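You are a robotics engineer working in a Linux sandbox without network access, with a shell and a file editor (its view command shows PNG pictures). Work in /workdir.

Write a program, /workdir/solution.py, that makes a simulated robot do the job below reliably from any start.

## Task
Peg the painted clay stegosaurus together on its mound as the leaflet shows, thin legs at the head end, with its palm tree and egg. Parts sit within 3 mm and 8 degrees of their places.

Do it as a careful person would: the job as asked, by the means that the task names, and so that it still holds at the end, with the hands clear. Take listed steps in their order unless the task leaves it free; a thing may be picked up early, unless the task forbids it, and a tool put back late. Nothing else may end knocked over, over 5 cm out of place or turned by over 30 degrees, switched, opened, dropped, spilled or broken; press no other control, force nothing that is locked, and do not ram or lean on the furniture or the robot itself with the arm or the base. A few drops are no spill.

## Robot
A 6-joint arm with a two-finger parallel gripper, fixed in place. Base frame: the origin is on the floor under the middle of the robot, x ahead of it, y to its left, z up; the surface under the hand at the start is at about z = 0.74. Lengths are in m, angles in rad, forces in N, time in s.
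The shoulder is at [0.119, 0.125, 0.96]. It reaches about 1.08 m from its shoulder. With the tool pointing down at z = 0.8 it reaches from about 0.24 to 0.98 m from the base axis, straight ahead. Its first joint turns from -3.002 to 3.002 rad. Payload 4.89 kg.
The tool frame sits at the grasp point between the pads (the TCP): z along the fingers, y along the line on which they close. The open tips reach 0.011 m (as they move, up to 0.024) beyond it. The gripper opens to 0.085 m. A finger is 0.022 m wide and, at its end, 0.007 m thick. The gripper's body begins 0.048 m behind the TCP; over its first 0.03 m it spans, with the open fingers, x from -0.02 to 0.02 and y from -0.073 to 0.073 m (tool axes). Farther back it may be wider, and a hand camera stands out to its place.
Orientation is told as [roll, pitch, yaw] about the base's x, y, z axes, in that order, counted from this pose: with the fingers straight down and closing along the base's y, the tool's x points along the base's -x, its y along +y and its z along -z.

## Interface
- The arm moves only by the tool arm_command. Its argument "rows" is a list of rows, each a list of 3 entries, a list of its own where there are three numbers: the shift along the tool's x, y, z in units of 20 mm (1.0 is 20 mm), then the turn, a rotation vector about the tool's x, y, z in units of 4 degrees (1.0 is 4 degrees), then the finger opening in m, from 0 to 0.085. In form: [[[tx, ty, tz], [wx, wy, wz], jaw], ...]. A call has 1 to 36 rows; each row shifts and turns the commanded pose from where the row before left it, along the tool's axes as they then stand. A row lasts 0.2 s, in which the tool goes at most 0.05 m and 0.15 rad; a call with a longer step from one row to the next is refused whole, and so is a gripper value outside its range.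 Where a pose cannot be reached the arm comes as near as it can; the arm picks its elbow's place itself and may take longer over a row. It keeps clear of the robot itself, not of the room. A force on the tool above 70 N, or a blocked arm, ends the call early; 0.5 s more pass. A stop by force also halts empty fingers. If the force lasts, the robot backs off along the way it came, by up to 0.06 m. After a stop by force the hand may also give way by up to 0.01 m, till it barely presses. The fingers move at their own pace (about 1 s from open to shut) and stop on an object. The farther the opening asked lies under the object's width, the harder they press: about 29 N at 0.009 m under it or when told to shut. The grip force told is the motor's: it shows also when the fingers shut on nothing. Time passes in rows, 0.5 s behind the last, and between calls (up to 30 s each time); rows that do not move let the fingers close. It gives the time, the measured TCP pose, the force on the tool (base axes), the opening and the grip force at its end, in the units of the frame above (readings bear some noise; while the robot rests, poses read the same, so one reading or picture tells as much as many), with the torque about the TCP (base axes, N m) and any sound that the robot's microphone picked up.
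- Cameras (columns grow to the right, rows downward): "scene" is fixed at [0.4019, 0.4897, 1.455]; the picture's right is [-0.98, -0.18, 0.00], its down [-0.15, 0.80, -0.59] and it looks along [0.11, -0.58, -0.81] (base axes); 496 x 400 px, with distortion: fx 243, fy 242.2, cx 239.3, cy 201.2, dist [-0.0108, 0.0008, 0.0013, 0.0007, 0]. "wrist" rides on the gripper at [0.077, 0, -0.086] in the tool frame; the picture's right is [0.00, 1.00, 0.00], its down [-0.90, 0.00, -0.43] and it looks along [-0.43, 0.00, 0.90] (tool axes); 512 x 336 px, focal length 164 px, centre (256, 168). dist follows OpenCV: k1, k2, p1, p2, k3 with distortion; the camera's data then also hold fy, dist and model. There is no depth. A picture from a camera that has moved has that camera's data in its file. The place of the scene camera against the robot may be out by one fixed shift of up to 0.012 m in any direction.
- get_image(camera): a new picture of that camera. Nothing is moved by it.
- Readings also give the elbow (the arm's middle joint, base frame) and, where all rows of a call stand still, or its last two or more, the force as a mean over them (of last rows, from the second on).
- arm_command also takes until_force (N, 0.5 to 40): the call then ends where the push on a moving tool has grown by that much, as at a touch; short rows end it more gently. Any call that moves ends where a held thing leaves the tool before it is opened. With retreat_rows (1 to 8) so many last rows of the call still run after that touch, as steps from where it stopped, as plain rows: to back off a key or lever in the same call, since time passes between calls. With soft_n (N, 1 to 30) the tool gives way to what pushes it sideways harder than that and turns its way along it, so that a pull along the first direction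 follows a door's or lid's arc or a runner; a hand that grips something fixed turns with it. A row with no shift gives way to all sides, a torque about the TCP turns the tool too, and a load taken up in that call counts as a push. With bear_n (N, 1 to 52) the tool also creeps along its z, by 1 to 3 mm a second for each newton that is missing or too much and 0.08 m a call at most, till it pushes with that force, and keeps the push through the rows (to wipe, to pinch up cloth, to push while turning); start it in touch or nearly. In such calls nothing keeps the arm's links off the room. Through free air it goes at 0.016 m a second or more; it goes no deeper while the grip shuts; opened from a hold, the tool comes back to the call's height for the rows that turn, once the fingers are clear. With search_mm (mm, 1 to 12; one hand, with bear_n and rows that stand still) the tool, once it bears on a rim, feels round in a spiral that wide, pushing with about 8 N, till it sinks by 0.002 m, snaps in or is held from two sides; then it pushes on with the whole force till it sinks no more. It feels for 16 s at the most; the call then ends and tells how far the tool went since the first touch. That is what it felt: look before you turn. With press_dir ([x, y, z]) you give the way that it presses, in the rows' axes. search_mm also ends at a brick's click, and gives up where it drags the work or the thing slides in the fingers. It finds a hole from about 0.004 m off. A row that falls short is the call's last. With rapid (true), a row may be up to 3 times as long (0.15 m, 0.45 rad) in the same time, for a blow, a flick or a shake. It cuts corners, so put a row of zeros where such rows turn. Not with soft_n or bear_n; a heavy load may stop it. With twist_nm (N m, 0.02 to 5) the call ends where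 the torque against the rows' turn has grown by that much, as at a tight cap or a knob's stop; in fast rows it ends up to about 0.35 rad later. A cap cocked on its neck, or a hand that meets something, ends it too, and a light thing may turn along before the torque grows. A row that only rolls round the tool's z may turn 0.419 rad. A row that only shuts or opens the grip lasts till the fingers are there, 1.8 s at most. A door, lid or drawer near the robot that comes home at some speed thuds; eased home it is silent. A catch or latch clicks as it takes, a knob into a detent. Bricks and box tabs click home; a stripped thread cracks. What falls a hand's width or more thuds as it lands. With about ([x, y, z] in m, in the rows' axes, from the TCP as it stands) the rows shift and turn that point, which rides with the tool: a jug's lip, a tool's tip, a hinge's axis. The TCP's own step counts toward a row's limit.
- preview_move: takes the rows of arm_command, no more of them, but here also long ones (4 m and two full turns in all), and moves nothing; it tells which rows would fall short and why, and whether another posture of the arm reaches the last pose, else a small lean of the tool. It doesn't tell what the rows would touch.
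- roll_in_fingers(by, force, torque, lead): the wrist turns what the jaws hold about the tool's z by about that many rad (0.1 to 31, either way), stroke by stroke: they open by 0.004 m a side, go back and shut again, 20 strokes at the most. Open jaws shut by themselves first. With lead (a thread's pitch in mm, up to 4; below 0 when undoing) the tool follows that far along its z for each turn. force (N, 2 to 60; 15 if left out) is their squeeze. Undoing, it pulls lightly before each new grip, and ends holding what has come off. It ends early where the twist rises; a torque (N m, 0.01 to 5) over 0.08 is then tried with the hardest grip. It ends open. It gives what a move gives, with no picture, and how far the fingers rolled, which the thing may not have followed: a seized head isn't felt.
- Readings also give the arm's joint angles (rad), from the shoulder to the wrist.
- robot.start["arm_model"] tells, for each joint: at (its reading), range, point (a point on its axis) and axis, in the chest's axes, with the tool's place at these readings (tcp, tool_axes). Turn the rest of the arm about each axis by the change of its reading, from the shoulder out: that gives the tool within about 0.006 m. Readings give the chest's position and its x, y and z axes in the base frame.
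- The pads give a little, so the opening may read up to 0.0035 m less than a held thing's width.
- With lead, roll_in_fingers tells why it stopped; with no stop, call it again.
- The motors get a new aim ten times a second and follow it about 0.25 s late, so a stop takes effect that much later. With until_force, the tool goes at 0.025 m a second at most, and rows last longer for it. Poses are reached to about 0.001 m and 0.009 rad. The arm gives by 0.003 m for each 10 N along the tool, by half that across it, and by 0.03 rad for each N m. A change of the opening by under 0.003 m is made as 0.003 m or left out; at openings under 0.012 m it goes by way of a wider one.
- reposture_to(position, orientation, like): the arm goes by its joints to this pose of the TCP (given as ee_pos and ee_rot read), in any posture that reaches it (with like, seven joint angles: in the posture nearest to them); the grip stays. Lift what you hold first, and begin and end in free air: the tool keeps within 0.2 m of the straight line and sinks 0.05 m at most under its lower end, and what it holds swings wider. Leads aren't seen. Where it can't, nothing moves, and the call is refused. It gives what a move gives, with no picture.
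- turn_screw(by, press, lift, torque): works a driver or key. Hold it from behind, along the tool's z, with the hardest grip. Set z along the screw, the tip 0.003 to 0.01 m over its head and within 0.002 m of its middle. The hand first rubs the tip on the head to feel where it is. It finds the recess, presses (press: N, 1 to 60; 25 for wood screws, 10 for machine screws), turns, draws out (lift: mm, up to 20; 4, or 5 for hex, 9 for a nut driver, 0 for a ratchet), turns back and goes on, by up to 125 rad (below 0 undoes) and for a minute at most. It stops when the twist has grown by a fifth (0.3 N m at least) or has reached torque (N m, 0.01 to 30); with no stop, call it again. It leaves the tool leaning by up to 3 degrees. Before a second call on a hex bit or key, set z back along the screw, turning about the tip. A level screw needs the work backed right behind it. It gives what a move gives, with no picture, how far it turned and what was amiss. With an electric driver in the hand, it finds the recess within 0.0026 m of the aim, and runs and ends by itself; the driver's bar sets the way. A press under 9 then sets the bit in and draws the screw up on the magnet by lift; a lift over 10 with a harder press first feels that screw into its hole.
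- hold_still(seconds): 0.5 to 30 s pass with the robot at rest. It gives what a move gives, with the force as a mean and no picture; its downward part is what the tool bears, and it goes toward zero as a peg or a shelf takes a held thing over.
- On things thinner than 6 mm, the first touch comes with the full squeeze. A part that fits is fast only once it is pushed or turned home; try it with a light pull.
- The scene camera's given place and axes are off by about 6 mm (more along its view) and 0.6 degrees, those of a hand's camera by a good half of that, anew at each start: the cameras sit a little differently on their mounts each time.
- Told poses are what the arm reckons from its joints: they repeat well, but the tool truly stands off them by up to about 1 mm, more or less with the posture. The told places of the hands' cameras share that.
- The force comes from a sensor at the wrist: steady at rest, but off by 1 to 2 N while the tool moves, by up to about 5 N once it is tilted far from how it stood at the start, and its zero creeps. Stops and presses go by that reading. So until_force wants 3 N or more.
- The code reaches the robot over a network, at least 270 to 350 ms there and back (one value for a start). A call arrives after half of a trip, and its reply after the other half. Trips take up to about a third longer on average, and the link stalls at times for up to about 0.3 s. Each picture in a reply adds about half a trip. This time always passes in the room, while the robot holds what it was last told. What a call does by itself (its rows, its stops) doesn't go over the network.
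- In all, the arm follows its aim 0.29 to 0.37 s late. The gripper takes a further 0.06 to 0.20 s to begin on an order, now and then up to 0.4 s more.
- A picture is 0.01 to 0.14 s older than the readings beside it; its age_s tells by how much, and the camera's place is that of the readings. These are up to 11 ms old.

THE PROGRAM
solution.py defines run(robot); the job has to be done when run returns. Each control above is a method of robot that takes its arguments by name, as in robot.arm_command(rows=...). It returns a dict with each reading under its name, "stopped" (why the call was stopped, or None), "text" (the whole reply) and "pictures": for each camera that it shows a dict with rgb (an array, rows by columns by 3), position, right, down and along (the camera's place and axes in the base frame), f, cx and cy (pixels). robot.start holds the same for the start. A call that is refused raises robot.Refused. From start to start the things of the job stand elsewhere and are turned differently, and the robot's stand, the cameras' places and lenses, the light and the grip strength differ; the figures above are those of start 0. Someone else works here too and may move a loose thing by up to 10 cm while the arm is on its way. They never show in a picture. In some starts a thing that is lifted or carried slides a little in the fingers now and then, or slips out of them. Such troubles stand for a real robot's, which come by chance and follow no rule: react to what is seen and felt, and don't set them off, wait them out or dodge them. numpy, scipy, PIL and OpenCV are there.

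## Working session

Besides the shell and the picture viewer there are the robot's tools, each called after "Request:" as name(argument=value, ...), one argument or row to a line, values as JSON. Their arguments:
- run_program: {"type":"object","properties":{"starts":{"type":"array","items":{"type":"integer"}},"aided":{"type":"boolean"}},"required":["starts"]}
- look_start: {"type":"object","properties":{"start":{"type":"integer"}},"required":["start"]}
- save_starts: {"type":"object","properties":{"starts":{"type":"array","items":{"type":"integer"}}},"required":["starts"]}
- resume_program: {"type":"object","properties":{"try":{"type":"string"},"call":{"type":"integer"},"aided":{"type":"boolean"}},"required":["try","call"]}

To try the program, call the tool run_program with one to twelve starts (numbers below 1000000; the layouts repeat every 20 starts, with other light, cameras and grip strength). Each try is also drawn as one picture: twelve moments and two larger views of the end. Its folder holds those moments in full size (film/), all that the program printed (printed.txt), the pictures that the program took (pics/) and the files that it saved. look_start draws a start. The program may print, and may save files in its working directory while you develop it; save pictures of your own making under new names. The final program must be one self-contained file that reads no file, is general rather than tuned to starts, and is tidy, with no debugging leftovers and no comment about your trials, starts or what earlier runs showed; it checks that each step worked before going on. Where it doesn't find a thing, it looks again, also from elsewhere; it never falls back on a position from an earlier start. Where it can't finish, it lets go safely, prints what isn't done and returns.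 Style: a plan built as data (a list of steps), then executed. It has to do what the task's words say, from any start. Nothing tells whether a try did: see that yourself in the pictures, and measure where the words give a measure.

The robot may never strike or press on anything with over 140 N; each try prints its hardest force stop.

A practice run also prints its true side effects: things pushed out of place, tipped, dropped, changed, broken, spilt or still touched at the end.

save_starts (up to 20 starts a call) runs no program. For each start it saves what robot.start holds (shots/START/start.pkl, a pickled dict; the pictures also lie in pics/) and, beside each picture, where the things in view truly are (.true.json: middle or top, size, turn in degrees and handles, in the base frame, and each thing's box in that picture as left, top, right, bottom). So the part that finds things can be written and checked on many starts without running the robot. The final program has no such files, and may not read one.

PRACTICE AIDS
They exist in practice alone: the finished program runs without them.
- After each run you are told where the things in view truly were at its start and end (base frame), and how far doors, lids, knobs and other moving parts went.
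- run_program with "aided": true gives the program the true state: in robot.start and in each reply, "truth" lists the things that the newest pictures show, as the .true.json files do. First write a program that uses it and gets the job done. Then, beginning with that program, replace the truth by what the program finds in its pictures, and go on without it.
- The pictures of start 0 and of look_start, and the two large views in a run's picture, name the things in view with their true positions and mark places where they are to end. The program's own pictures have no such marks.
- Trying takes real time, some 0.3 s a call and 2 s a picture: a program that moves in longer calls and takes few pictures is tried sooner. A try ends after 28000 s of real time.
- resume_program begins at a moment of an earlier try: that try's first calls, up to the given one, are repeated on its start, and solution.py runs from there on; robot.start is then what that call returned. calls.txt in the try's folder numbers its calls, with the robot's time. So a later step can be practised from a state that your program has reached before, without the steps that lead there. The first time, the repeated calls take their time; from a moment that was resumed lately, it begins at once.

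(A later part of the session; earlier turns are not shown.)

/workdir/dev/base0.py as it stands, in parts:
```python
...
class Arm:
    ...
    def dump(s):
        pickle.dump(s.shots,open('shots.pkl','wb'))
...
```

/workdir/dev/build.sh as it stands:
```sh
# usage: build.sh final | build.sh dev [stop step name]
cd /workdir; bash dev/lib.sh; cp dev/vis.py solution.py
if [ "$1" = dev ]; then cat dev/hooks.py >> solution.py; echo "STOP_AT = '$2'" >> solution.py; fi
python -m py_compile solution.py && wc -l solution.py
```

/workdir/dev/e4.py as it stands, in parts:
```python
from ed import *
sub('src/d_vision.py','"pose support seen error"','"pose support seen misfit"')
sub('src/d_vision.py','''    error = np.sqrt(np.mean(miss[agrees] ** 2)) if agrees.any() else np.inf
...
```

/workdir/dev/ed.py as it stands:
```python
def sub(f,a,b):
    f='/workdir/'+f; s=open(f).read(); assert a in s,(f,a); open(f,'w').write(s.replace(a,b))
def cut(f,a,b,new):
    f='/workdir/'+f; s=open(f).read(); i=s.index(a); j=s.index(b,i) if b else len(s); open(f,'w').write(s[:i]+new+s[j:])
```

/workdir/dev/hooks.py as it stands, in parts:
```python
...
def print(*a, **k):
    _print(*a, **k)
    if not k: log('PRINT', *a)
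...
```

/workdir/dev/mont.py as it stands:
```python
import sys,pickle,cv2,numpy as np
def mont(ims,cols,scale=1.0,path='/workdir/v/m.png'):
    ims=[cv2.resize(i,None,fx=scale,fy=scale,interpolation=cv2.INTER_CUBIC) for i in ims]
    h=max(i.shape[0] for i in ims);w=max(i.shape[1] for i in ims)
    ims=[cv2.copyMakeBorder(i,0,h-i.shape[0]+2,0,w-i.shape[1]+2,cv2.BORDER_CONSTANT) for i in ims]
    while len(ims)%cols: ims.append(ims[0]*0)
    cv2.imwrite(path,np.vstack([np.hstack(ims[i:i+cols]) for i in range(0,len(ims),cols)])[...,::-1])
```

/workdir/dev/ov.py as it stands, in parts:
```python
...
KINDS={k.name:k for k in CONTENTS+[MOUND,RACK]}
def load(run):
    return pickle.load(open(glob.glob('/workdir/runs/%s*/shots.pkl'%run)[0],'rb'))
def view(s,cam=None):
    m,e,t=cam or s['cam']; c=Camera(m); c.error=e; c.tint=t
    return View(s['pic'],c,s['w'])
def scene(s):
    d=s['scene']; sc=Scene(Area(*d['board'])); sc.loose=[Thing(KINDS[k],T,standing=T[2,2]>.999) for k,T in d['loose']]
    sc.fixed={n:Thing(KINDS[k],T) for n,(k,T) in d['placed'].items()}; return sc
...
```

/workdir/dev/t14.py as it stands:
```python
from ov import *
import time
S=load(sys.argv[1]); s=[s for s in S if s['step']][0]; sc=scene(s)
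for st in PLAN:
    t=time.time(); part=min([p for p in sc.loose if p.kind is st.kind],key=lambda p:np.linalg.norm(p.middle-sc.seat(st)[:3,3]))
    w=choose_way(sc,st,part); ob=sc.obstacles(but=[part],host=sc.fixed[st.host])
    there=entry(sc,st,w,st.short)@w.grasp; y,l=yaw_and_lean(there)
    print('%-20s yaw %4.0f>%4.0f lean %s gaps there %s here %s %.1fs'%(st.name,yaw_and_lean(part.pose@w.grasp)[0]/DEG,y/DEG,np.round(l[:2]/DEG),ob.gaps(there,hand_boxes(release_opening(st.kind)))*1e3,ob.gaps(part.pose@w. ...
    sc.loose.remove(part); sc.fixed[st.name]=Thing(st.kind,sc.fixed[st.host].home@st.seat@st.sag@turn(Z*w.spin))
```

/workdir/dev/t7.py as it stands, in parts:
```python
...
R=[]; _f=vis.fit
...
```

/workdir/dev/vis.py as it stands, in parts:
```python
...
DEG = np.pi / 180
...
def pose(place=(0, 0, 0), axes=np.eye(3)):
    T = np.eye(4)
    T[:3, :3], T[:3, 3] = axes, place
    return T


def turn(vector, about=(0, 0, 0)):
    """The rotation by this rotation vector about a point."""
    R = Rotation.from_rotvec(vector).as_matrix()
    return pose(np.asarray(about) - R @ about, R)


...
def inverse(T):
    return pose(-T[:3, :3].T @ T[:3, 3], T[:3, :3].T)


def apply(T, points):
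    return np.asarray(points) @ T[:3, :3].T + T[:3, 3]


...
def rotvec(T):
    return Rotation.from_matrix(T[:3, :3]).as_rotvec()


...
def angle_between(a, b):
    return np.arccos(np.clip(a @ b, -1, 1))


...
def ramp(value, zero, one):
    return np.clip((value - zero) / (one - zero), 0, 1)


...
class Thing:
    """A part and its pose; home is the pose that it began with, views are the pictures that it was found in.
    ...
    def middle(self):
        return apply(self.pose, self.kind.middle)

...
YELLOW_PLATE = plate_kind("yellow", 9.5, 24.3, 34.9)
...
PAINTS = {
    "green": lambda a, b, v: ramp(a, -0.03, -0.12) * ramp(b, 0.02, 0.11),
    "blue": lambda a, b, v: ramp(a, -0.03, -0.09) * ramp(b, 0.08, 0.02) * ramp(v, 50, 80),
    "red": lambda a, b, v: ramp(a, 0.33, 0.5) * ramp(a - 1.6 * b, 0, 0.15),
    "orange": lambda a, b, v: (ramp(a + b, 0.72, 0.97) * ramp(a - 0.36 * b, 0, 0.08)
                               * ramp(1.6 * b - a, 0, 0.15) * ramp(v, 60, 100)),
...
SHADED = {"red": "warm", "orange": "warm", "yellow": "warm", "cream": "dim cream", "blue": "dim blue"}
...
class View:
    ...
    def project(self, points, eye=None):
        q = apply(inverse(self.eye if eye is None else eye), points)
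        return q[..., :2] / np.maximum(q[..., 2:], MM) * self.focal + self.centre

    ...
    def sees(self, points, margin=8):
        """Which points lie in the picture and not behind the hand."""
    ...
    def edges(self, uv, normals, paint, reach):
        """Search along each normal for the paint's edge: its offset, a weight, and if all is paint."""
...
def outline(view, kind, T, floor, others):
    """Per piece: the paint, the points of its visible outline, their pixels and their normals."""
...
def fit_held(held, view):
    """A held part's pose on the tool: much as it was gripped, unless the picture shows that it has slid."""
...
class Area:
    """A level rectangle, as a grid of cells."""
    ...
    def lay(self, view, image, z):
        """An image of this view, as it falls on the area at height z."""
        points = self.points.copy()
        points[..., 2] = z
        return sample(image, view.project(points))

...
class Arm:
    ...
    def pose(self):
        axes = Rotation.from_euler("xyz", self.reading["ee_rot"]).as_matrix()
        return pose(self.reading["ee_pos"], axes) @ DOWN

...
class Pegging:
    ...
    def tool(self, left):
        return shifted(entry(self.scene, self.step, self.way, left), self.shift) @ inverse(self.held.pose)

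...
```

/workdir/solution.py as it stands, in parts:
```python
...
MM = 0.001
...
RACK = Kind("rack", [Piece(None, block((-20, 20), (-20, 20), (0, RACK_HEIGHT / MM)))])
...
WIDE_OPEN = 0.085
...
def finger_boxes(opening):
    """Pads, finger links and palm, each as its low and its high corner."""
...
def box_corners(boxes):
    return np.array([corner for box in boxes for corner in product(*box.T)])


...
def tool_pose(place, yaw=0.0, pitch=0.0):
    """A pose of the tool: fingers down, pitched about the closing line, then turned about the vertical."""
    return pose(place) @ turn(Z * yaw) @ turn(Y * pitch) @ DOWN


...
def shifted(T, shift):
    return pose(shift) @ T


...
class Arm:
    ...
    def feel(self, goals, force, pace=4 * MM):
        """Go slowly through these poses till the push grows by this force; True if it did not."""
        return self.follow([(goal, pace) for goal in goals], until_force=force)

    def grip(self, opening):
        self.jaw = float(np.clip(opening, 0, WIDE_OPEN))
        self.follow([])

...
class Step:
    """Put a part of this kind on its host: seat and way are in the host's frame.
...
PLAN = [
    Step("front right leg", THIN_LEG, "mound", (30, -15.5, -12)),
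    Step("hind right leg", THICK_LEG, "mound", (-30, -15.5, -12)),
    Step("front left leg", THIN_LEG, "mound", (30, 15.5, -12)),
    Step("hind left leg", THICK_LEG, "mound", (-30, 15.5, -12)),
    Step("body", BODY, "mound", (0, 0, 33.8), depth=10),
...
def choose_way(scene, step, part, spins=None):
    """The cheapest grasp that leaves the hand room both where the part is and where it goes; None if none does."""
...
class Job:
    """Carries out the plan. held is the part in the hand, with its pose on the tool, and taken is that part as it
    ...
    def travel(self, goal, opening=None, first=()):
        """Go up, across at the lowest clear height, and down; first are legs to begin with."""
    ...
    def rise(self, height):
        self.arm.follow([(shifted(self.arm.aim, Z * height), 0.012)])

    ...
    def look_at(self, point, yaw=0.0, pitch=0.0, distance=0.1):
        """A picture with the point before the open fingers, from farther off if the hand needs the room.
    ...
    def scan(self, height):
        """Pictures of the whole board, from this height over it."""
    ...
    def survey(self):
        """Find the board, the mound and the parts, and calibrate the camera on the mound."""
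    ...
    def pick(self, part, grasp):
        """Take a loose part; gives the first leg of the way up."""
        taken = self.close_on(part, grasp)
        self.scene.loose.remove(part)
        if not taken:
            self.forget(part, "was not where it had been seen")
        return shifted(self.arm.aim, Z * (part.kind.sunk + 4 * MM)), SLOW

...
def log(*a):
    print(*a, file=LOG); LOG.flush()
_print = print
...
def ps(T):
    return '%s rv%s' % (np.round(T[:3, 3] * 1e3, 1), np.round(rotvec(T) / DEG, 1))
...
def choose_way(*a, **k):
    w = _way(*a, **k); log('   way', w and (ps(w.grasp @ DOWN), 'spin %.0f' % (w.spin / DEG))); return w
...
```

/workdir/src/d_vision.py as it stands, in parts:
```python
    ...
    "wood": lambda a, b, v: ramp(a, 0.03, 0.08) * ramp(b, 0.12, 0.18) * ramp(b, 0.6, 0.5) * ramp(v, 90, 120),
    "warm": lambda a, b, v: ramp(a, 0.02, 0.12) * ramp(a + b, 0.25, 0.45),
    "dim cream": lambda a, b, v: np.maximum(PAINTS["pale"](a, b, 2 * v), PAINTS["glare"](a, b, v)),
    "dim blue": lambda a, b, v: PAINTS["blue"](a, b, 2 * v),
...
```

View /workdir/v/a.png

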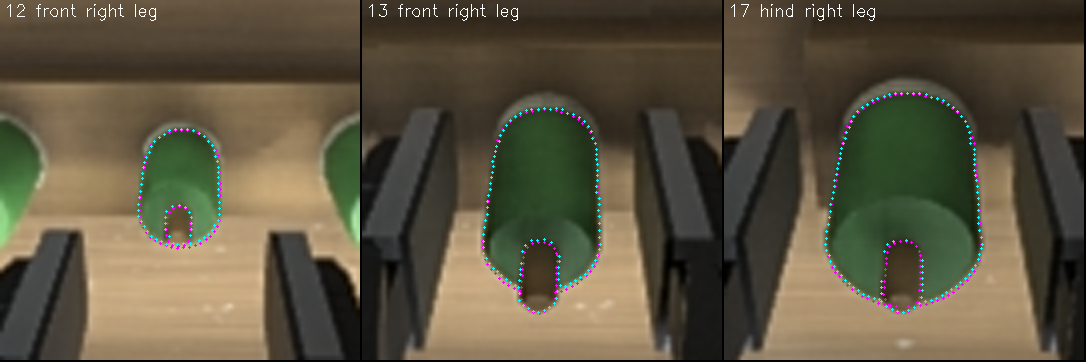

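```bash
cd /workdir/dev && cat t7.py | head -30; cat > t15.py <<'E'
from ov import *
import vis
def home_of(S,i):
    j=i
    while S[j-1]['held']: j-=1
    return S[j]['held'][1]
ims=[]
for run,i in eval(sys.argv[1]):
    S=load(run); s=S[i]; v=view(s); k=KINDS[s['held'][0]]; h=Thing(k,home_of(S,i))
    _f=vis.fit; R=[]
    def f(*a,**kw):
        r=_f(*a,**kw); R.append(r); return r
    vis.fit=f; T=fit_held(h,v); vis.fit=_f
    print(run,i,[('%.2f %.2f n%d'%(r.support,r.misfit,r.seen),np.round((apply(r.pose,k.grip_point)-apply(h.home,k.grip_point))[[0,2]]*1e3,1).tolist(),round(rotvec(r.pose@inverse(h.home))[1]/DEG)) for r in R[:4]])
    c=np.round(v.project(apply(v.tool@h.home,k.middle))).astype(int); o=c-28
    for P in (None,R[0].pose,min(R[1:],key=lambda r:r.misfit).pose):
        im=cv2.resize(np.clip(v.rgb[o[1]:o[1]+56,o[0]:o[0]+56]*1.5,0,255).astype(np.uint8),None,fx=6,fy=6,interpolation=cv2.INTER_CUBIC)
        if P is not None:
          for paint,spots,uv,n in outline(v,k,v.tool@P,-9,[]):
            off,w,b=v.edges(uv,n,SHADED.get(paint,paint),1.2)
            for p,q,ww in zip(uv,uv+off[:,None]*n,w):
                cv2.circle(im,tuple(int(x) for x in np.round((p-o+.5)*6-.5)),1,(255,0,255),-1)
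                if ww>.15: cv2.circle(im,tuple(int(x) for x in np.round((q-o+.5)*6-.5)),1,(0,255,255),-1)
        ims.append(im)
mont(ims,3,1,'/workdir/v/a.png')
E
python t15.py "[('013_start28',43)]"
```

```text
from ov import *
import vis
R=[]; _f=vis.fit
def f(*a,**k):
    r=_f(*a,**k); R.append(r); return r
vis.fit=f
for run in sys.argv[1:]:
  S=load(run); last=None
  for i,s in enumerate(S):
    if s['held'] and 'sight' in s['who']:
        k=KINDS[s['held'][0]]
        if s['step']!=last or S[i-1]['held'] is None:
            H=s['held'][1].copy()
            if 'plate' in k.name and run=='009':
                p=min(scene(S[16]).loose,key=lambda t:np.linalg.norm(t.middle-S[i-1]['ee'][:3,3])); H=inverse(view(S[i-1]).tool)@p.pose; H[1,3]-=apply(H,k.grip_point)[1]
        elif i>58 and run=='009': continue
        last=s['step']; v=view(s); R.clear(); T=fit_held(Thing(k,H),v)
        def err(T):
            m=apply(v.tool@T,k.middle); t=min(s['truth'],key=lambda t:np.linalg.norm(t['centre']-m)); return np.round((t['centre']-m)*1e3,1),t['tilt'],round(angle_between((v.tool@T)[:3,2],Z)/DEG,1)
        if k is not EGG and (np.abs(err(T)[0]).max()>1 or np.abs(err(H)[0]).max()>1.2 or 'spike' in k.name or R[0].misfit-min(r.misfit for r in R)>.1): print(run[-2:],i,s['step'],*err(T),'| home',*err(H),np.round([r.misfit for r in R],2))
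013_start28 43 [('0.53 0.84 n19', [-0.3, -0.1], 0), ('0.67 0.59 n21', [0.1, 3.7], -6), ('0.68 0.65 n22', [0.2, 3.3], -5), ('0.52 0.88 n21', [0.1, 2.8], -5)]
```

View /workdir/v/a.png

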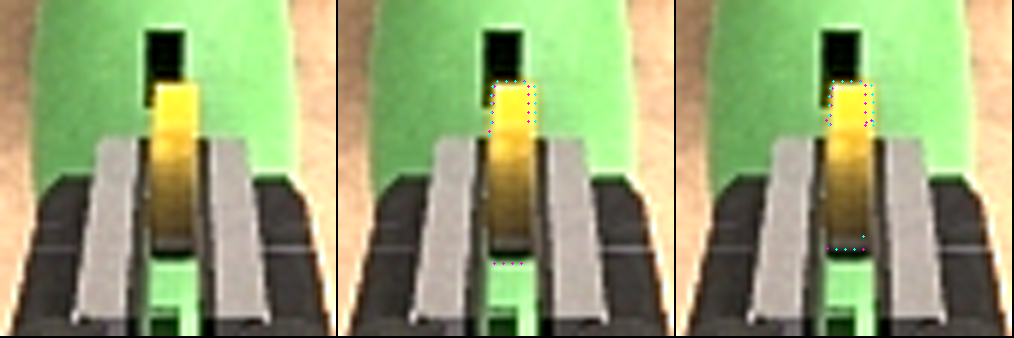

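```bash
cd /workdir/dev && cat > t16.py <<'E'
from ov import *
import vis
def cases(runs):
  for run in runs:
   for f in sorted(glob.glob('/workdir/runs/%s*/shots.pkl'%run)):
    S=pickle.load(open(f,'rb'))
    for i,s in enumerate(S):
        if s['held'] and 'sight' in s['who'] and 'plate' in s['held'][0]:
            j=i
            while S[j-1]['held']: j-=1
            yield f.split('/')[-2],i,s,S[j]['held'][1]
C=list(cases(['010','011','012','013'])); pickle.dump(C,open('plates.pkl','wb'))
E
python t16.py; cat > t17.py <<'E'
from ov import *
import vis
C=pickle.load(open('plates.pkl','rb'))
def run(tag):
    bad=[];M=[]
    for name,i,s,H in C:
        k=KINDS[s['held'][0]]; v=view(s); R=[]; _f=vis.fit
        def f(*a,**kw):
            r=_f(*a,**kw); R.append(r); return r
        vis.fit=f; T=fit_held(Thing(k,H),v); vis.fit=_f
        m=apply(v.tool@H,k.middle); t=min(s['truth'],key=lambda t:np.linalg.norm(t['centre']-m))
        b=[x for x in s['truth'] if 'body' in x['name']][0]; dz=b['centre'][2]-scene(s).fixed['body'].middle[2]
        e=lambda P:(t['centre']-apply(v.tool@P,k.middle))[2]*1e3-dz*1e3
        tl=angle_between((v.tool@T)[:3,2],Z)/DEG; M.append(R[0].misfit)
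        if abs(e(T))>1.8 or abs(tl-t['tilt'])>2.5 or abs(e(H))>1.8: bad.append('%s:%d z%.1f>%.1f t%d/%.0f m%.2f/%.2f'%(name[2:],i,e(H),e(T),t['tilt'],tl,R[0].misfit,min(r.misfit for r in R[1:])))
    print(tag,len(C),'misfit',np.percentile(M,[50,90,98])); print('  '+'\n  '.join(bad))
for name,i,s,H in C:
    if name=='013_start28' and i==43:
        v=view(s); c=np.round(v.project(apply(v.tool@H,YELLOW_PLATE.middle))).astype(int)
        print([(int(v.bright[r,c[0]]),*np.round(v.chroma[r,c[0]]-v.camera.tint,2).tolist()) for r in range(c[1]+9,c[1]+19)], [(int(v.bright[r,c[0]]),*np.round(v.chroma[r,c[0]]-v.camera.tint,2).tolist()) for r in range(c[1]-20,c[1]-14,2)])
run('now')
PAINTS['warm']=lambda a,b,v: np.maximum(ramp(a,.02,.12)*ramp(a+b,.25,.45), ramp(a,-.1,-.03)*ramp(a+b,-.02,.08)*ramp(v,90,60)*ramp(v,14,22))
run('dark')
E
python t17.py
```

```text
[(66, 0.21, 0.52), (60, 0.2, 0.47), (61, 0.14, 0.31), (61, 0.09, 0.22), (42, 0.0, 0.3), (37, -0.36, 0.67), (94, -0.31, 0.5), (161, -0.28, 0.43), (168, -0.33, 0.49), (165, -0.36, 0.51)] [(10, -0.53, 0.58), (12, -0.52, 0.71), (20, -0.0, 1.19)]
now 164 misfit [0.39 0.78 1.07]
  1_start9:45 z0.1>2.3 t0/5 m0.57/0.31
  1_start9:63 z-2.8>0.4 t0/2 m0.75/0.15
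  2_start11:43 z0.4>2.3 t0/2 m0.82/0.54
  3_start23:60 z0.6>0.9 t0/4 m1.34/1.06
  3_start28:43 z1.1>4.8 t0/6 m0.84/0.59
  3_start29:54 z0.5>1.1 t0/5 m0.92/0.55
dark 164 misfit [0.39 0.68 0.92]
  1_start9:63 z-2.8>0.6 t0/2 m0.99/0.26
  2_start11:43 z0.4>2.5 t0/2 m0.70/0.37
  2_start11:60 z-0.5>2.1 t0/1 m1.06/0.48
  3_start29:54 z0.5>1.1 t0/5 m0.92/0.56
```

```bash
cd /workdir/dev && python - <<'E'
from ed import *
sub('src/d_vision.py','''    "warm": lambda a, b, v: ramp(a, 0.02, 0.12) * ramp(a + b, 0.25, 0.45),
''','''    "warm": lambda a, b, v: np.maximum(ramp(a, 0.02, 0.12) * ramp(a + b, 0.25, 0.45), PAINTS["murky"](a, b, v)),
    "murky": lambda a, b, v: ramp(a, -0.1, -0.03) * ramp(a + b, -0.02, 0.08) * ramp(v, 90, 60) * ramp(v, 14, 22),
''')
E
cat > probe_drop.py <<'E'

def run(robot):
    job = Job(robot); arm = job.arm
    try:
        job.survey(); sc = job.scene
        rng = np.random.default_rng(int(abs(robot.start['ee_pos'][1]) * 1e4))
        for pitch, pace, w in [(0, .0005, .035), (50, .0005, .035), (50, .001, .035)]:
            T = tool_pose((.66, .27, .8), 0, pitch * DEG); low = apply(T, box_corners(finger_boxes(w)))[:, 2].min()
            T = shifted(T, Z * (sc.floor - low)); job.travel(shifted(T, Z * .004), w)
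            arm.feel([shifted(T, -Z * .004)], 3, pace); log('TOUCH', pitch, pace, (arm.pose - T)[2, 3], arm.reading['text'][:260].replace('\n', ' '))
            job.rise(.03)
        names = ['front right leg', 'hind right leg', 'head', 'tail', 'front yellow plate', 'red plate', 'inner tail spike', 'egg', 'palm trunk', 'palm crown']
        seats = {}
        for st in PLAN:
            seats[st.name] = (sc.fixed['mound'].pose if st.host == 'mound' else seats[st.host]) @ st.seat
        for st in [s for s in PLAN if s.name in names]:
            try:
                ST['step'] = st.name; ST['kind'] = st.kind
                part = min([p for p in sc.loose if p.kind is st.kind], key=lambda p: np.linalg.norm(p.middle - seats[st.name][:3, 3]))
                sc.fixed['x'] = Thing(RACK, pose((0, 0, -1))); fake = Step('f', st.kind, 'x', (part.pose[:3, 3] + Z) / MM)
                way = choose_way(sc, fake, part); del sc.fixed['x']
                lift = job.pick(part, way.grasp); u = rng.uniform(0.1, .8)
                goal = shifted(arm.aim, (seats[st.name] - part.pose)[:3, 3] * u * [1, 1, 0] + Z * rng.uniform(.05, .08))
                job.travel(goal, first=[lift]); job.held = None; arm.grip(WIDE_OPEN); job.rise(.1)
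                log('DROP', st.name, ps(goal))
            except Retry as e: log('retry', e)
        ST['step'] = ''
        job.scan(.19); log('SCANNED', len(SHOTS))
        tr = {}
        for s in SHOTS[-5:]:
            for t in s['truth']: tr[(t['name'], tuple(t['centre']))] = t
        for t in tr.values():
            c = np.array(t['centre'])
            if any(k in t['name'] for k in ('leg', 'plate', 'spike', 'egg', 'palm', 'head', 'tail')) and c[2] > .7 and all(np.linalg.norm(p.middle - c) > .006 for p in sc.loose):
                log('FALLEN', len(SHOTS), t); _print(t['name'], t['centre'], t['yaw'], t['tilt'])
                for yaw in (-60, 0, 60): job.look_at(c + rng.normal(0, .005, 3), yaw, -10, .1)
    except Exception:
        log(traceback.format_exc()); _print(traceback.format_exc())
    finally:
        pickle.dump(SHOTS, open('shots.pkl', 'wb'))
E
cd ..; bash dev/build.sh dev; cat dev/probe_drop.py >> solution.py
```

```text
1665 solution.py
```

Request:
run_program(
  starts=[13,33,28],
  aided=true,
)

```text
start 13: the program ran to its end; ended at 448 s after 187 calls; force stops 0; side effects: none; picture: runs/014_start13/film.png
truly, at the start (base frame, m): thin green leg middle [0.578, 0.225, 0.782], turned -90.0 degrees; thin green leg middle [0.578, 0.125, 0.782], turned -90.0 degrees; thick green leg middle [0.578, 0.075, 0.782], turned -90.0 degrees; thick green leg middle [0.578, 0.175, 0.782], turned -90.0 degrees; green dinosaur body middle [0.773, 0.365, 0.78], turned -90.0 degrees; green dinosaur head middle [0.588, 0.378, 0.765], turned -90.0 degrees; green dinosaur tail middle [0.678, 0.363, 0.764], turned -90.0 degrees; yellow back plate middle [0.583, -0.065, 0.771], turned -90.0 degrees; orange back plate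 middle [0.583, -0.185, 0.774], turned -90.0 degrees; red back plate middle [0.643, -0.065, 0.778], turned -90.0 degrees; orange back plate middle [0.583, -0.125, 0.774], turned -90.0 degrees; yellow back plate middle [0.643, -0.125, 0.771], turned -90.0 degrees; cream tail spike middle [0.643, -0.185, 0.774], turned -90.0 degrees; cream tail spike middle [0.578, -0.005, 0.774], turned -90.0 degrees; brown palm trunk middle [0.728, -0.065, 0.814], turned -90.0 degrees; green palm crown middle [0.793, -0.13, 0.765], turned -90.0 degrees
truly, at the end (base frame, m): thin green leg middle [0.578, 0.225, 0.782], turned -90.0 degrees; thin green leg middle [0.647, 0.135, 0.78], turned -90.0 degrees; thick green leg middle [0.614, 0.075, 0.765], turned 5.0 degrees; thick green leg middle [0.578, 0.175, 0.782], turned -90.0 degrees; green dinosaur body middle [0.773, 0.365, 0.78], turned -90.0 degrees; green dinosaur head middle [0.682, 0.266, 0.765], turned -115.0 degrees; green dinosaur tail middle [0.703, 0.154, 0.784], turned -107.0 degrees; yellow back plate middle [0.619, 0.115, 0.755], turned -54.0 degrees; orange back plate middle [0.583, -0.185, 0.774], turned -90.0 degrees; red back plate middle [0.654, 0.003, 0.755], turned 170.0 degrees; orange back plate middle [0.583, -0.125, 0.774], turned -90.0 degrees; yellow back plate middle [0.643, -0.125, 0.771], turned -90.0 degrees; cream tail spike middle [0.686, -0.036, 0.758], turned 132.0 degrees; brown palm trunk middle [0.9, -0.024, 0.748], turned -179.0 degrees; green palm crown middle [0.79, -0.014, 0.767], turned -91.0 degrees; blue clay egg middle [0.722, 0.123, 0.782], turned 111.0 degrees
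thin green leg [0.647, 0.135, 0.78] -90.0 0
thick green leg [0.614, 0.075, 0.765] 5.0 91
green dinosaur head [0.682, 0.266, 0.765] -115.0 0
green dinosaur tail [0.703, 0.154, 0.784] -107.0 0
yellow back plate [0.619, 0.115, 0.755] -54.0 90
red back plate [0.654, 0.003, 0.755] 170.0 90
cream tail spike [0.686, -0.036, 0.758] 132.0 93
brown palm trunk [0.9, -0.024, 0.748] -179.0 91
green palm crown [0.79, -0.014, 0.767] -91.0 25
blue clay egg [0.722, 0.123, 0.782] 111.0 81

start 33: the program ran to its end; ended at 437 s after 184 calls; force stops 0; side effects: none; picture: runs/014_start33/film.png
truly, at the start (base frame, m): thin green leg middle [0.578, 0.225, 0.782], turned -90.0 degrees; thin green leg middle [0.578, 0.125, 0.782], turned -90.0 degrees; thick green leg middle [0.578, 0.075, 0.782], turned -90.0 degrees; thick green leg middle [0.578, 0.175, 0.782], turned -90.0 degrees; green dinosaur body middle [0.773, 0.365, 0.78], turned -90.0 degrees; green dinosaur head middle [0.588, 0.378, 0.765], turned -90.0 degrees; green dinosaur tail middle [0.678, 0.363, 0.764], turned -90.0 degrees; yellow back plate middle [0.583, -0.065, 0.771], turned -90.0 degrees; orange back plate middle [0.583, -0.185, 0.774], turned -90.0 degrees; red back plate middle [0.643, -0.065, 0.778], turned -90.0 degrees; orange back plate middle [0.583, -0.125, 0.774], turned -90.0 degrees; yellow back plate middle [0.643, -0.125, 0.771], turned -90.0 degrees; cream tail spike middle [0.643, -0.185, 0.774], turned -90.0 degrees; brown palm trunk middle [0.728, -0.065, 0.814], turned -90.0 degrees; green palm crown middle [0.793, -0.13, 0.765], turned -90.0 degrees; blue clay egg middle [0.728, -0.185, 0.772], turned -90.0 degrees
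truly, at the end (base frame, m): thin green leg middle [0.578, 0.225, 0.782], turned -90.0 degrees; thin green leg middle [0.699, 0.142, 0.8], turned -90.0 degrees; thick green leg middle [0.648, 0.095, 0.765], turned 1.0 degrees; thick green leg middle [0.578, 0.175, 0.782], turned -90.0 degrees; green dinosaur body middle [0.773, 0.365, 0.78], turned -90.0 degrees; green dinosaur head middle [0.687, 0.265, 0.765], turned -125.0 degrees; green dinosaur tail middle [0.636, 0.381, 0.761], turned -80.0 degrees; orange back plate middle [0.583, -0.185, 0.774], turned -90.0 degrees; red back plate middle [0.843, 0.023, 0.753], turned 74.0 degrees; orange back plate middle [0.583, -0.125, 0.774], turned -90.0 degrees; yellow back plate middle [0.643, -0.125, 0.771], turned -90.0 degrees; cream tail spike middle [0.643, -0.185, 0.774], turned -90.0 degrees; cream tail spike middle [0.701, -0.038, 0.758], turned -171.0 degrees; brown palm trunk middle [0.824, -0.007, 0.76], turned -81.0 degrees; green palm crown middle [0.797, -0.064, 0.765], turned 112.0 degrees; blue clay egg middle [0.728, -0.034, 0.761], turned -94.0 degrees
thin green leg [0.699, 0.142, 0.8] -90.0 0
thick green leg [0.648, 0.095, 0.765] 1.0 91
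green dinosaur head [0.687, 0.265, 0.765] -125.0 0
green dinosaur tail [0.636, 0.381, 0.761] -80.0 147
yellow back plate [0.699, 0.111, 0.781] -173.0 80
red back plate [0.843, 0.023, 0.753] 74.0 64
cream tail spike [0.701, -0.038, 0.758] -171.0 93
brown palm trunk [0.824, -0.007, 0.76] -81.0 91
green palm crown [0.797, -0.064, 0.765] 112.0 156
blue clay egg [0.728, -0.034, 0.761] -94.0 87

start 28: the program ran to its end; ended at 443 s after 187 calls; force stops 0; side effects: none; picture: runs/014_start28/film.png
truly, at the start (base frame, m): thin green leg middle [0.578, 0.225, 0.782], turned -90.0 degrees; thin green leg middle [0.578, 0.125, 0.782], turned -90.0 degrees; thick green leg middle [0.578, 0.075, 0.782], turned -90.0 degrees; thick green leg middle [0.578, 0.175, 0.782], turned -90.0 degrees; green dinosaur body middle [0.773, 0.365, 0.78], turned -90.0 degrees; green dinosaur head middle [0.588, 0.378, 0.765], turned -90.0 degrees; green dinosaur tail middle [0.678, 0.363, 0.764], turned -90.0 degrees; yellow back plate middle [0.583, -0.065, 0.771], turned -90.0 degrees; orange back plate middle [0.583, -0.185, 0.774], turned -90.0 degrees; red back plate middle [0.643, -0.065, 0.778], turned -90.0 degrees; orange back plate middle [0.583, -0.125, 0.774], turned -90.0 degrees; cream tail spike middle [0.643, -0.185, 0.774], turned -90.0 degrees; cream tail spike middle [0.578, -0.005, 0.774], turned -90.0 degrees; brown palm trunk middle [0.728, -0.065, 0.814], turned -90.0 degrees; green palm crown middle [0.793, -0.13, 0.765], turned -90.0 degrees; blue clay egg middle [0.728, -0.185, 0.772], turned -90.0 degrees
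truly, at the end (base frame, m): thin green leg middle [0.578, 0.225, 0.782], turned -90.0 degrees; thin green leg middle [0.675, 0.262, 0.762], turned 54.0 degrees; thick green leg middle [0.646, 0.15, 0.765], turned -134.0 degrees; thick green leg middle [0.578, 0.175, 0.782], turned -90.0 degrees; green dinosaur body middle [0.773, 0.365, 0.78], turned -90.0 degrees; green dinosaur head middle [0.59, 0.336, 0.768], turned -165.0 degrees; green dinosaur tail middle [0.692, 0.295, 0.772], turned -77.0 degrees; yellow back plate middle [0.702, 0.131, 0.781], turned -101.0 degrees; red back plate middle [0.642, -0.014, 0.756], turned -89.0 degrees; orange back plate middle [0.583, -0.125, 0.774], turned -90.0 degrees; yellow back plate middle [0.643, -0.125, 0.771], turned -90.0 degrees; cream tail spike middle [0.647, 0.023, 0.758], turned 37.0 degrees; brown palm trunk middle [0.668, -0.015, 0.765], turned -124.0 degrees; green palm crown middle [0.787, -0.045, 0.765], turned -90.0 degrees; blue clay egg middle [0.734, -0.081, 0.779], turned 60.0 degrees; brown clay mound middle [0.738, 0.12, 0.762], turned -90.0 degrees
thin green leg [0.675, 0.262, 0.762] 54.0 91
thick green leg [0.646, 0.15, 0.765] -134.0 91
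green dinosaur head [0.59, 0.336, 0.768] -165.0 54
green dinosaur tail [0.692, 0.295, 0.772] -77.0 13
yellow back plate [0.702, 0.131, 0.781] -101.0 80
red back plate [0.642, -0.014, 0.756] -89.0 88
cream tail spike [0.647, 0.023, 0.758] 37.0 93
brown palm trunk [0.668, -0.015, 0.765] -124.0 85
green palm crown [0.787, -0.045, 0.765] -90.0 0
blue clay egg [0.734, -0.081, 0.779] 60.0 180
```

```bash
cd /workdir/dev && grep -h -A0 -E "TOUCH" ../runs/014*/log.txt | cut -c1-150; grep -h "run/feel" ../runs/014_start13/log.txt | sed 's/  */ /g' | cut -c1-160; grep -h calibrated ../runs/014*/log.txt | cut -c1-60; python - <<'E'
from ov import *
ims=[]
for r in ('014_start13','014_start33','014_start28'):
    S=load(r); n=int([l for l in open('/workdir/runs/%s/log.txt'%r) if 'SCANNED' in l][0].split()[1])
    ims.append(S[n-3]['pic']['rgb'][20:290,40:480])
mont(ims,3,1,'/workdir/v/a.png')
E
```

```text
TOUCH 0 0.0005 -0.00046482742747810946 time: 65.8 ee_pos: [0.6608, 0.2695, 0.7751] ee_rot: [-0.002, -0.002, -0.005] ft_force: [0.1, -0.2, -0.2] wrist_
--
TOUCH 50 0.0005 -0.0005151468404520632 time: 74.7 ee_pos: [0.6598, 0.2696, 0.7753] ee_rot: [-0.002, 0.872, 0.0] ft_force: [0.7, 0.6, -1.0] wrist_torqu
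--
TOUCH 50 0.001 -0.0009151468404520191 time: 81.1 ee_pos: [0.6602, 0.2696, 0.7749] ee_rot: [-0.002, 0.872, 0.002] ft_force: [1.0, 0.2, -0.8] wrist_torq
--
TOUCH 0 0.0005 0.0003602927596378924 time: 66.5 ee_pos: [0.6606, 0.2704, 0.7748] ee_rot: [-0.002, 0.0, -0.004] ft_force: [0.4, -1.0, 1.2] wrist_torque
--
TOUCH 50 0.0005 0.0004099733466639277 time: 75.0 ee_pos: [0.66, 0.2695, 0.7751] ee_rot: [-0.002, 0.873, 0.002] ft_force: [-1.6, -2.8, 0.8] wrist_torqu
--
TOUCH 50 0.001 0.0005099733466639167 time: 81.2 ee_pos: [0.66, 0.27, 0.7752] ee_rot: [-0.002, 0.873, 0.002] ft_force: [-0.8, -2.7, 1.2] wrist_torque: 
--
TOUCH 0 0.0005 0.00018080300640022084 time: 65.0 ee_pos: [0.6596, 0.2701, 0.7752] ee_rot: [0.002, 0.0, -0.002] ft_force: [0.1, 0.2, 0.5] wrist_torque:
--
TOUCH 50 0.0005 0.00013048359342626714 time: 73.4 ee_pos: [0.6596, 0.2705, 0.7754] ee_rot: [-0.002, 0.873, 0.002] ft_force: [3.2, -0.4, 2.8] wrist_tor
--
TOUCH 50 0.001 0.00023048359342625613 time: 79.7 ee_pos: [0.6603, 0.2702, 0.7755] ee_rot: [-0.002, 0.873, 0.002] ft_force: [2.2, -1.2, 2.8] wrist_torq
 65.8 run/feel [660.8 269.5 775.1] yaw -0 lean [-0.1 -0.1] e [ 0.8 -0.5 3.5] F [ 0.1 -0.2 -0.2] w 34.8 STOP stopped in row 11: the force on the tool changed by 
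 74.7 run/feel [659.8 269.6 775.3] yaw 0 lean [-0.1 50. ] e [-0.2 -0.4 3.5] F [ 0.7 0.6 -1. ] w 34.8 STOP stopped in row 14: the force on the tool 
 81.1 run/feel [660.2 269.6 774.9] yaw 0 lean [-0.1 50. ] e [ 0.2 -0.4 3.1] F [ 1. 0.2 -0.8] w 34.8 STOP stopped in row 8: the force on the tool 
calibrated [738.  120.4 772.7] rv[ 0.   0.  90.1] 0.05711517
calibrated [737.3 120.6 771.6] rv[ 0.  0. 90.] 0.05867730868
calibrated [737.8 119.9 772.1] rv[ 0.  0. 90.] 0.04126909986
```

View /workdir/v/a.png

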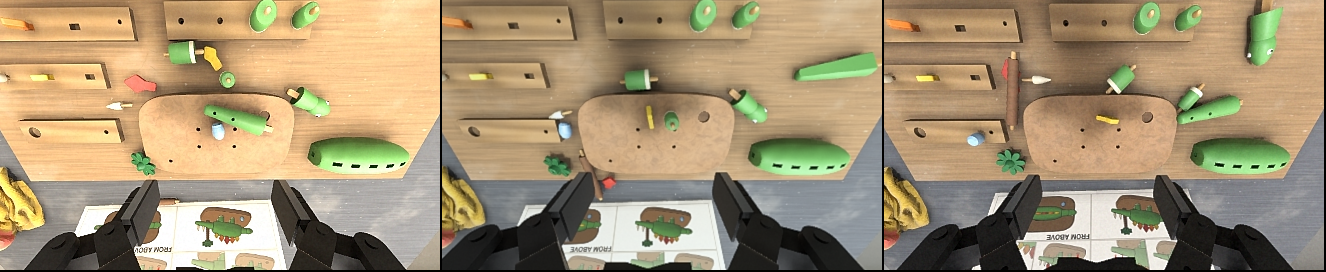

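```bash
cd /workdir/dev
python - <<'E'
from ov import *
st=pickle.load(open(sorted(glob.glob('/workdir/shots/*/start.pkl'))[0],'rb')); m=st['arm_model']
print(st['ee_pos'],[k for k in m] if isinstance(m,dict) else len(m))
J=m['joints'] if 'joints' in m else m
q=-0.445
for j in (J if isinstance(J,list) else J.values()):
    if isinstance(j,dict) and 'point' in j:
        R=turn(-Z*st['joint angles'][0] if 'joint angles' in st else -Z*q)[:3,:3]; print(np.round(R@(np.array(j['point'])-np.array(m['tcp'])),3),np.round(R@j['axis'],2),j['range'])
S=load('014_start28'); n=int([l for l in open('/workdir/runs/014_start28/log.txt') if 'SCANNED' in l][0].split()[1])
ims=[]
for i,c in ((n-3,(.66,.13)),(n-4,(.66,-.1)),(n-2,(.66,-.1))):
    v=view(S[i]); A=Area(pose((*c,.766)),(.11,.14),.0005)
    if v.sees(np.array([[*c,.766]]))[0] and abs(v.tool[1,3]-c[1])<.15: ims.append(np.ascontiguousarray(A.lay(v,v.rgb,.766).astype(np.uint8).transpose(1,0,2))); print(i,c)
mont(ims,2,1,'/workdir/v/a.png')
E
```

```text
[0.4906, -0.0567, 1.0375] ['at', 'range', 'point', 'axis', 'slides', 'tcp', 'tool_axes']
34 (0.66, 0.13)
33 (0.66, -0.1)
```

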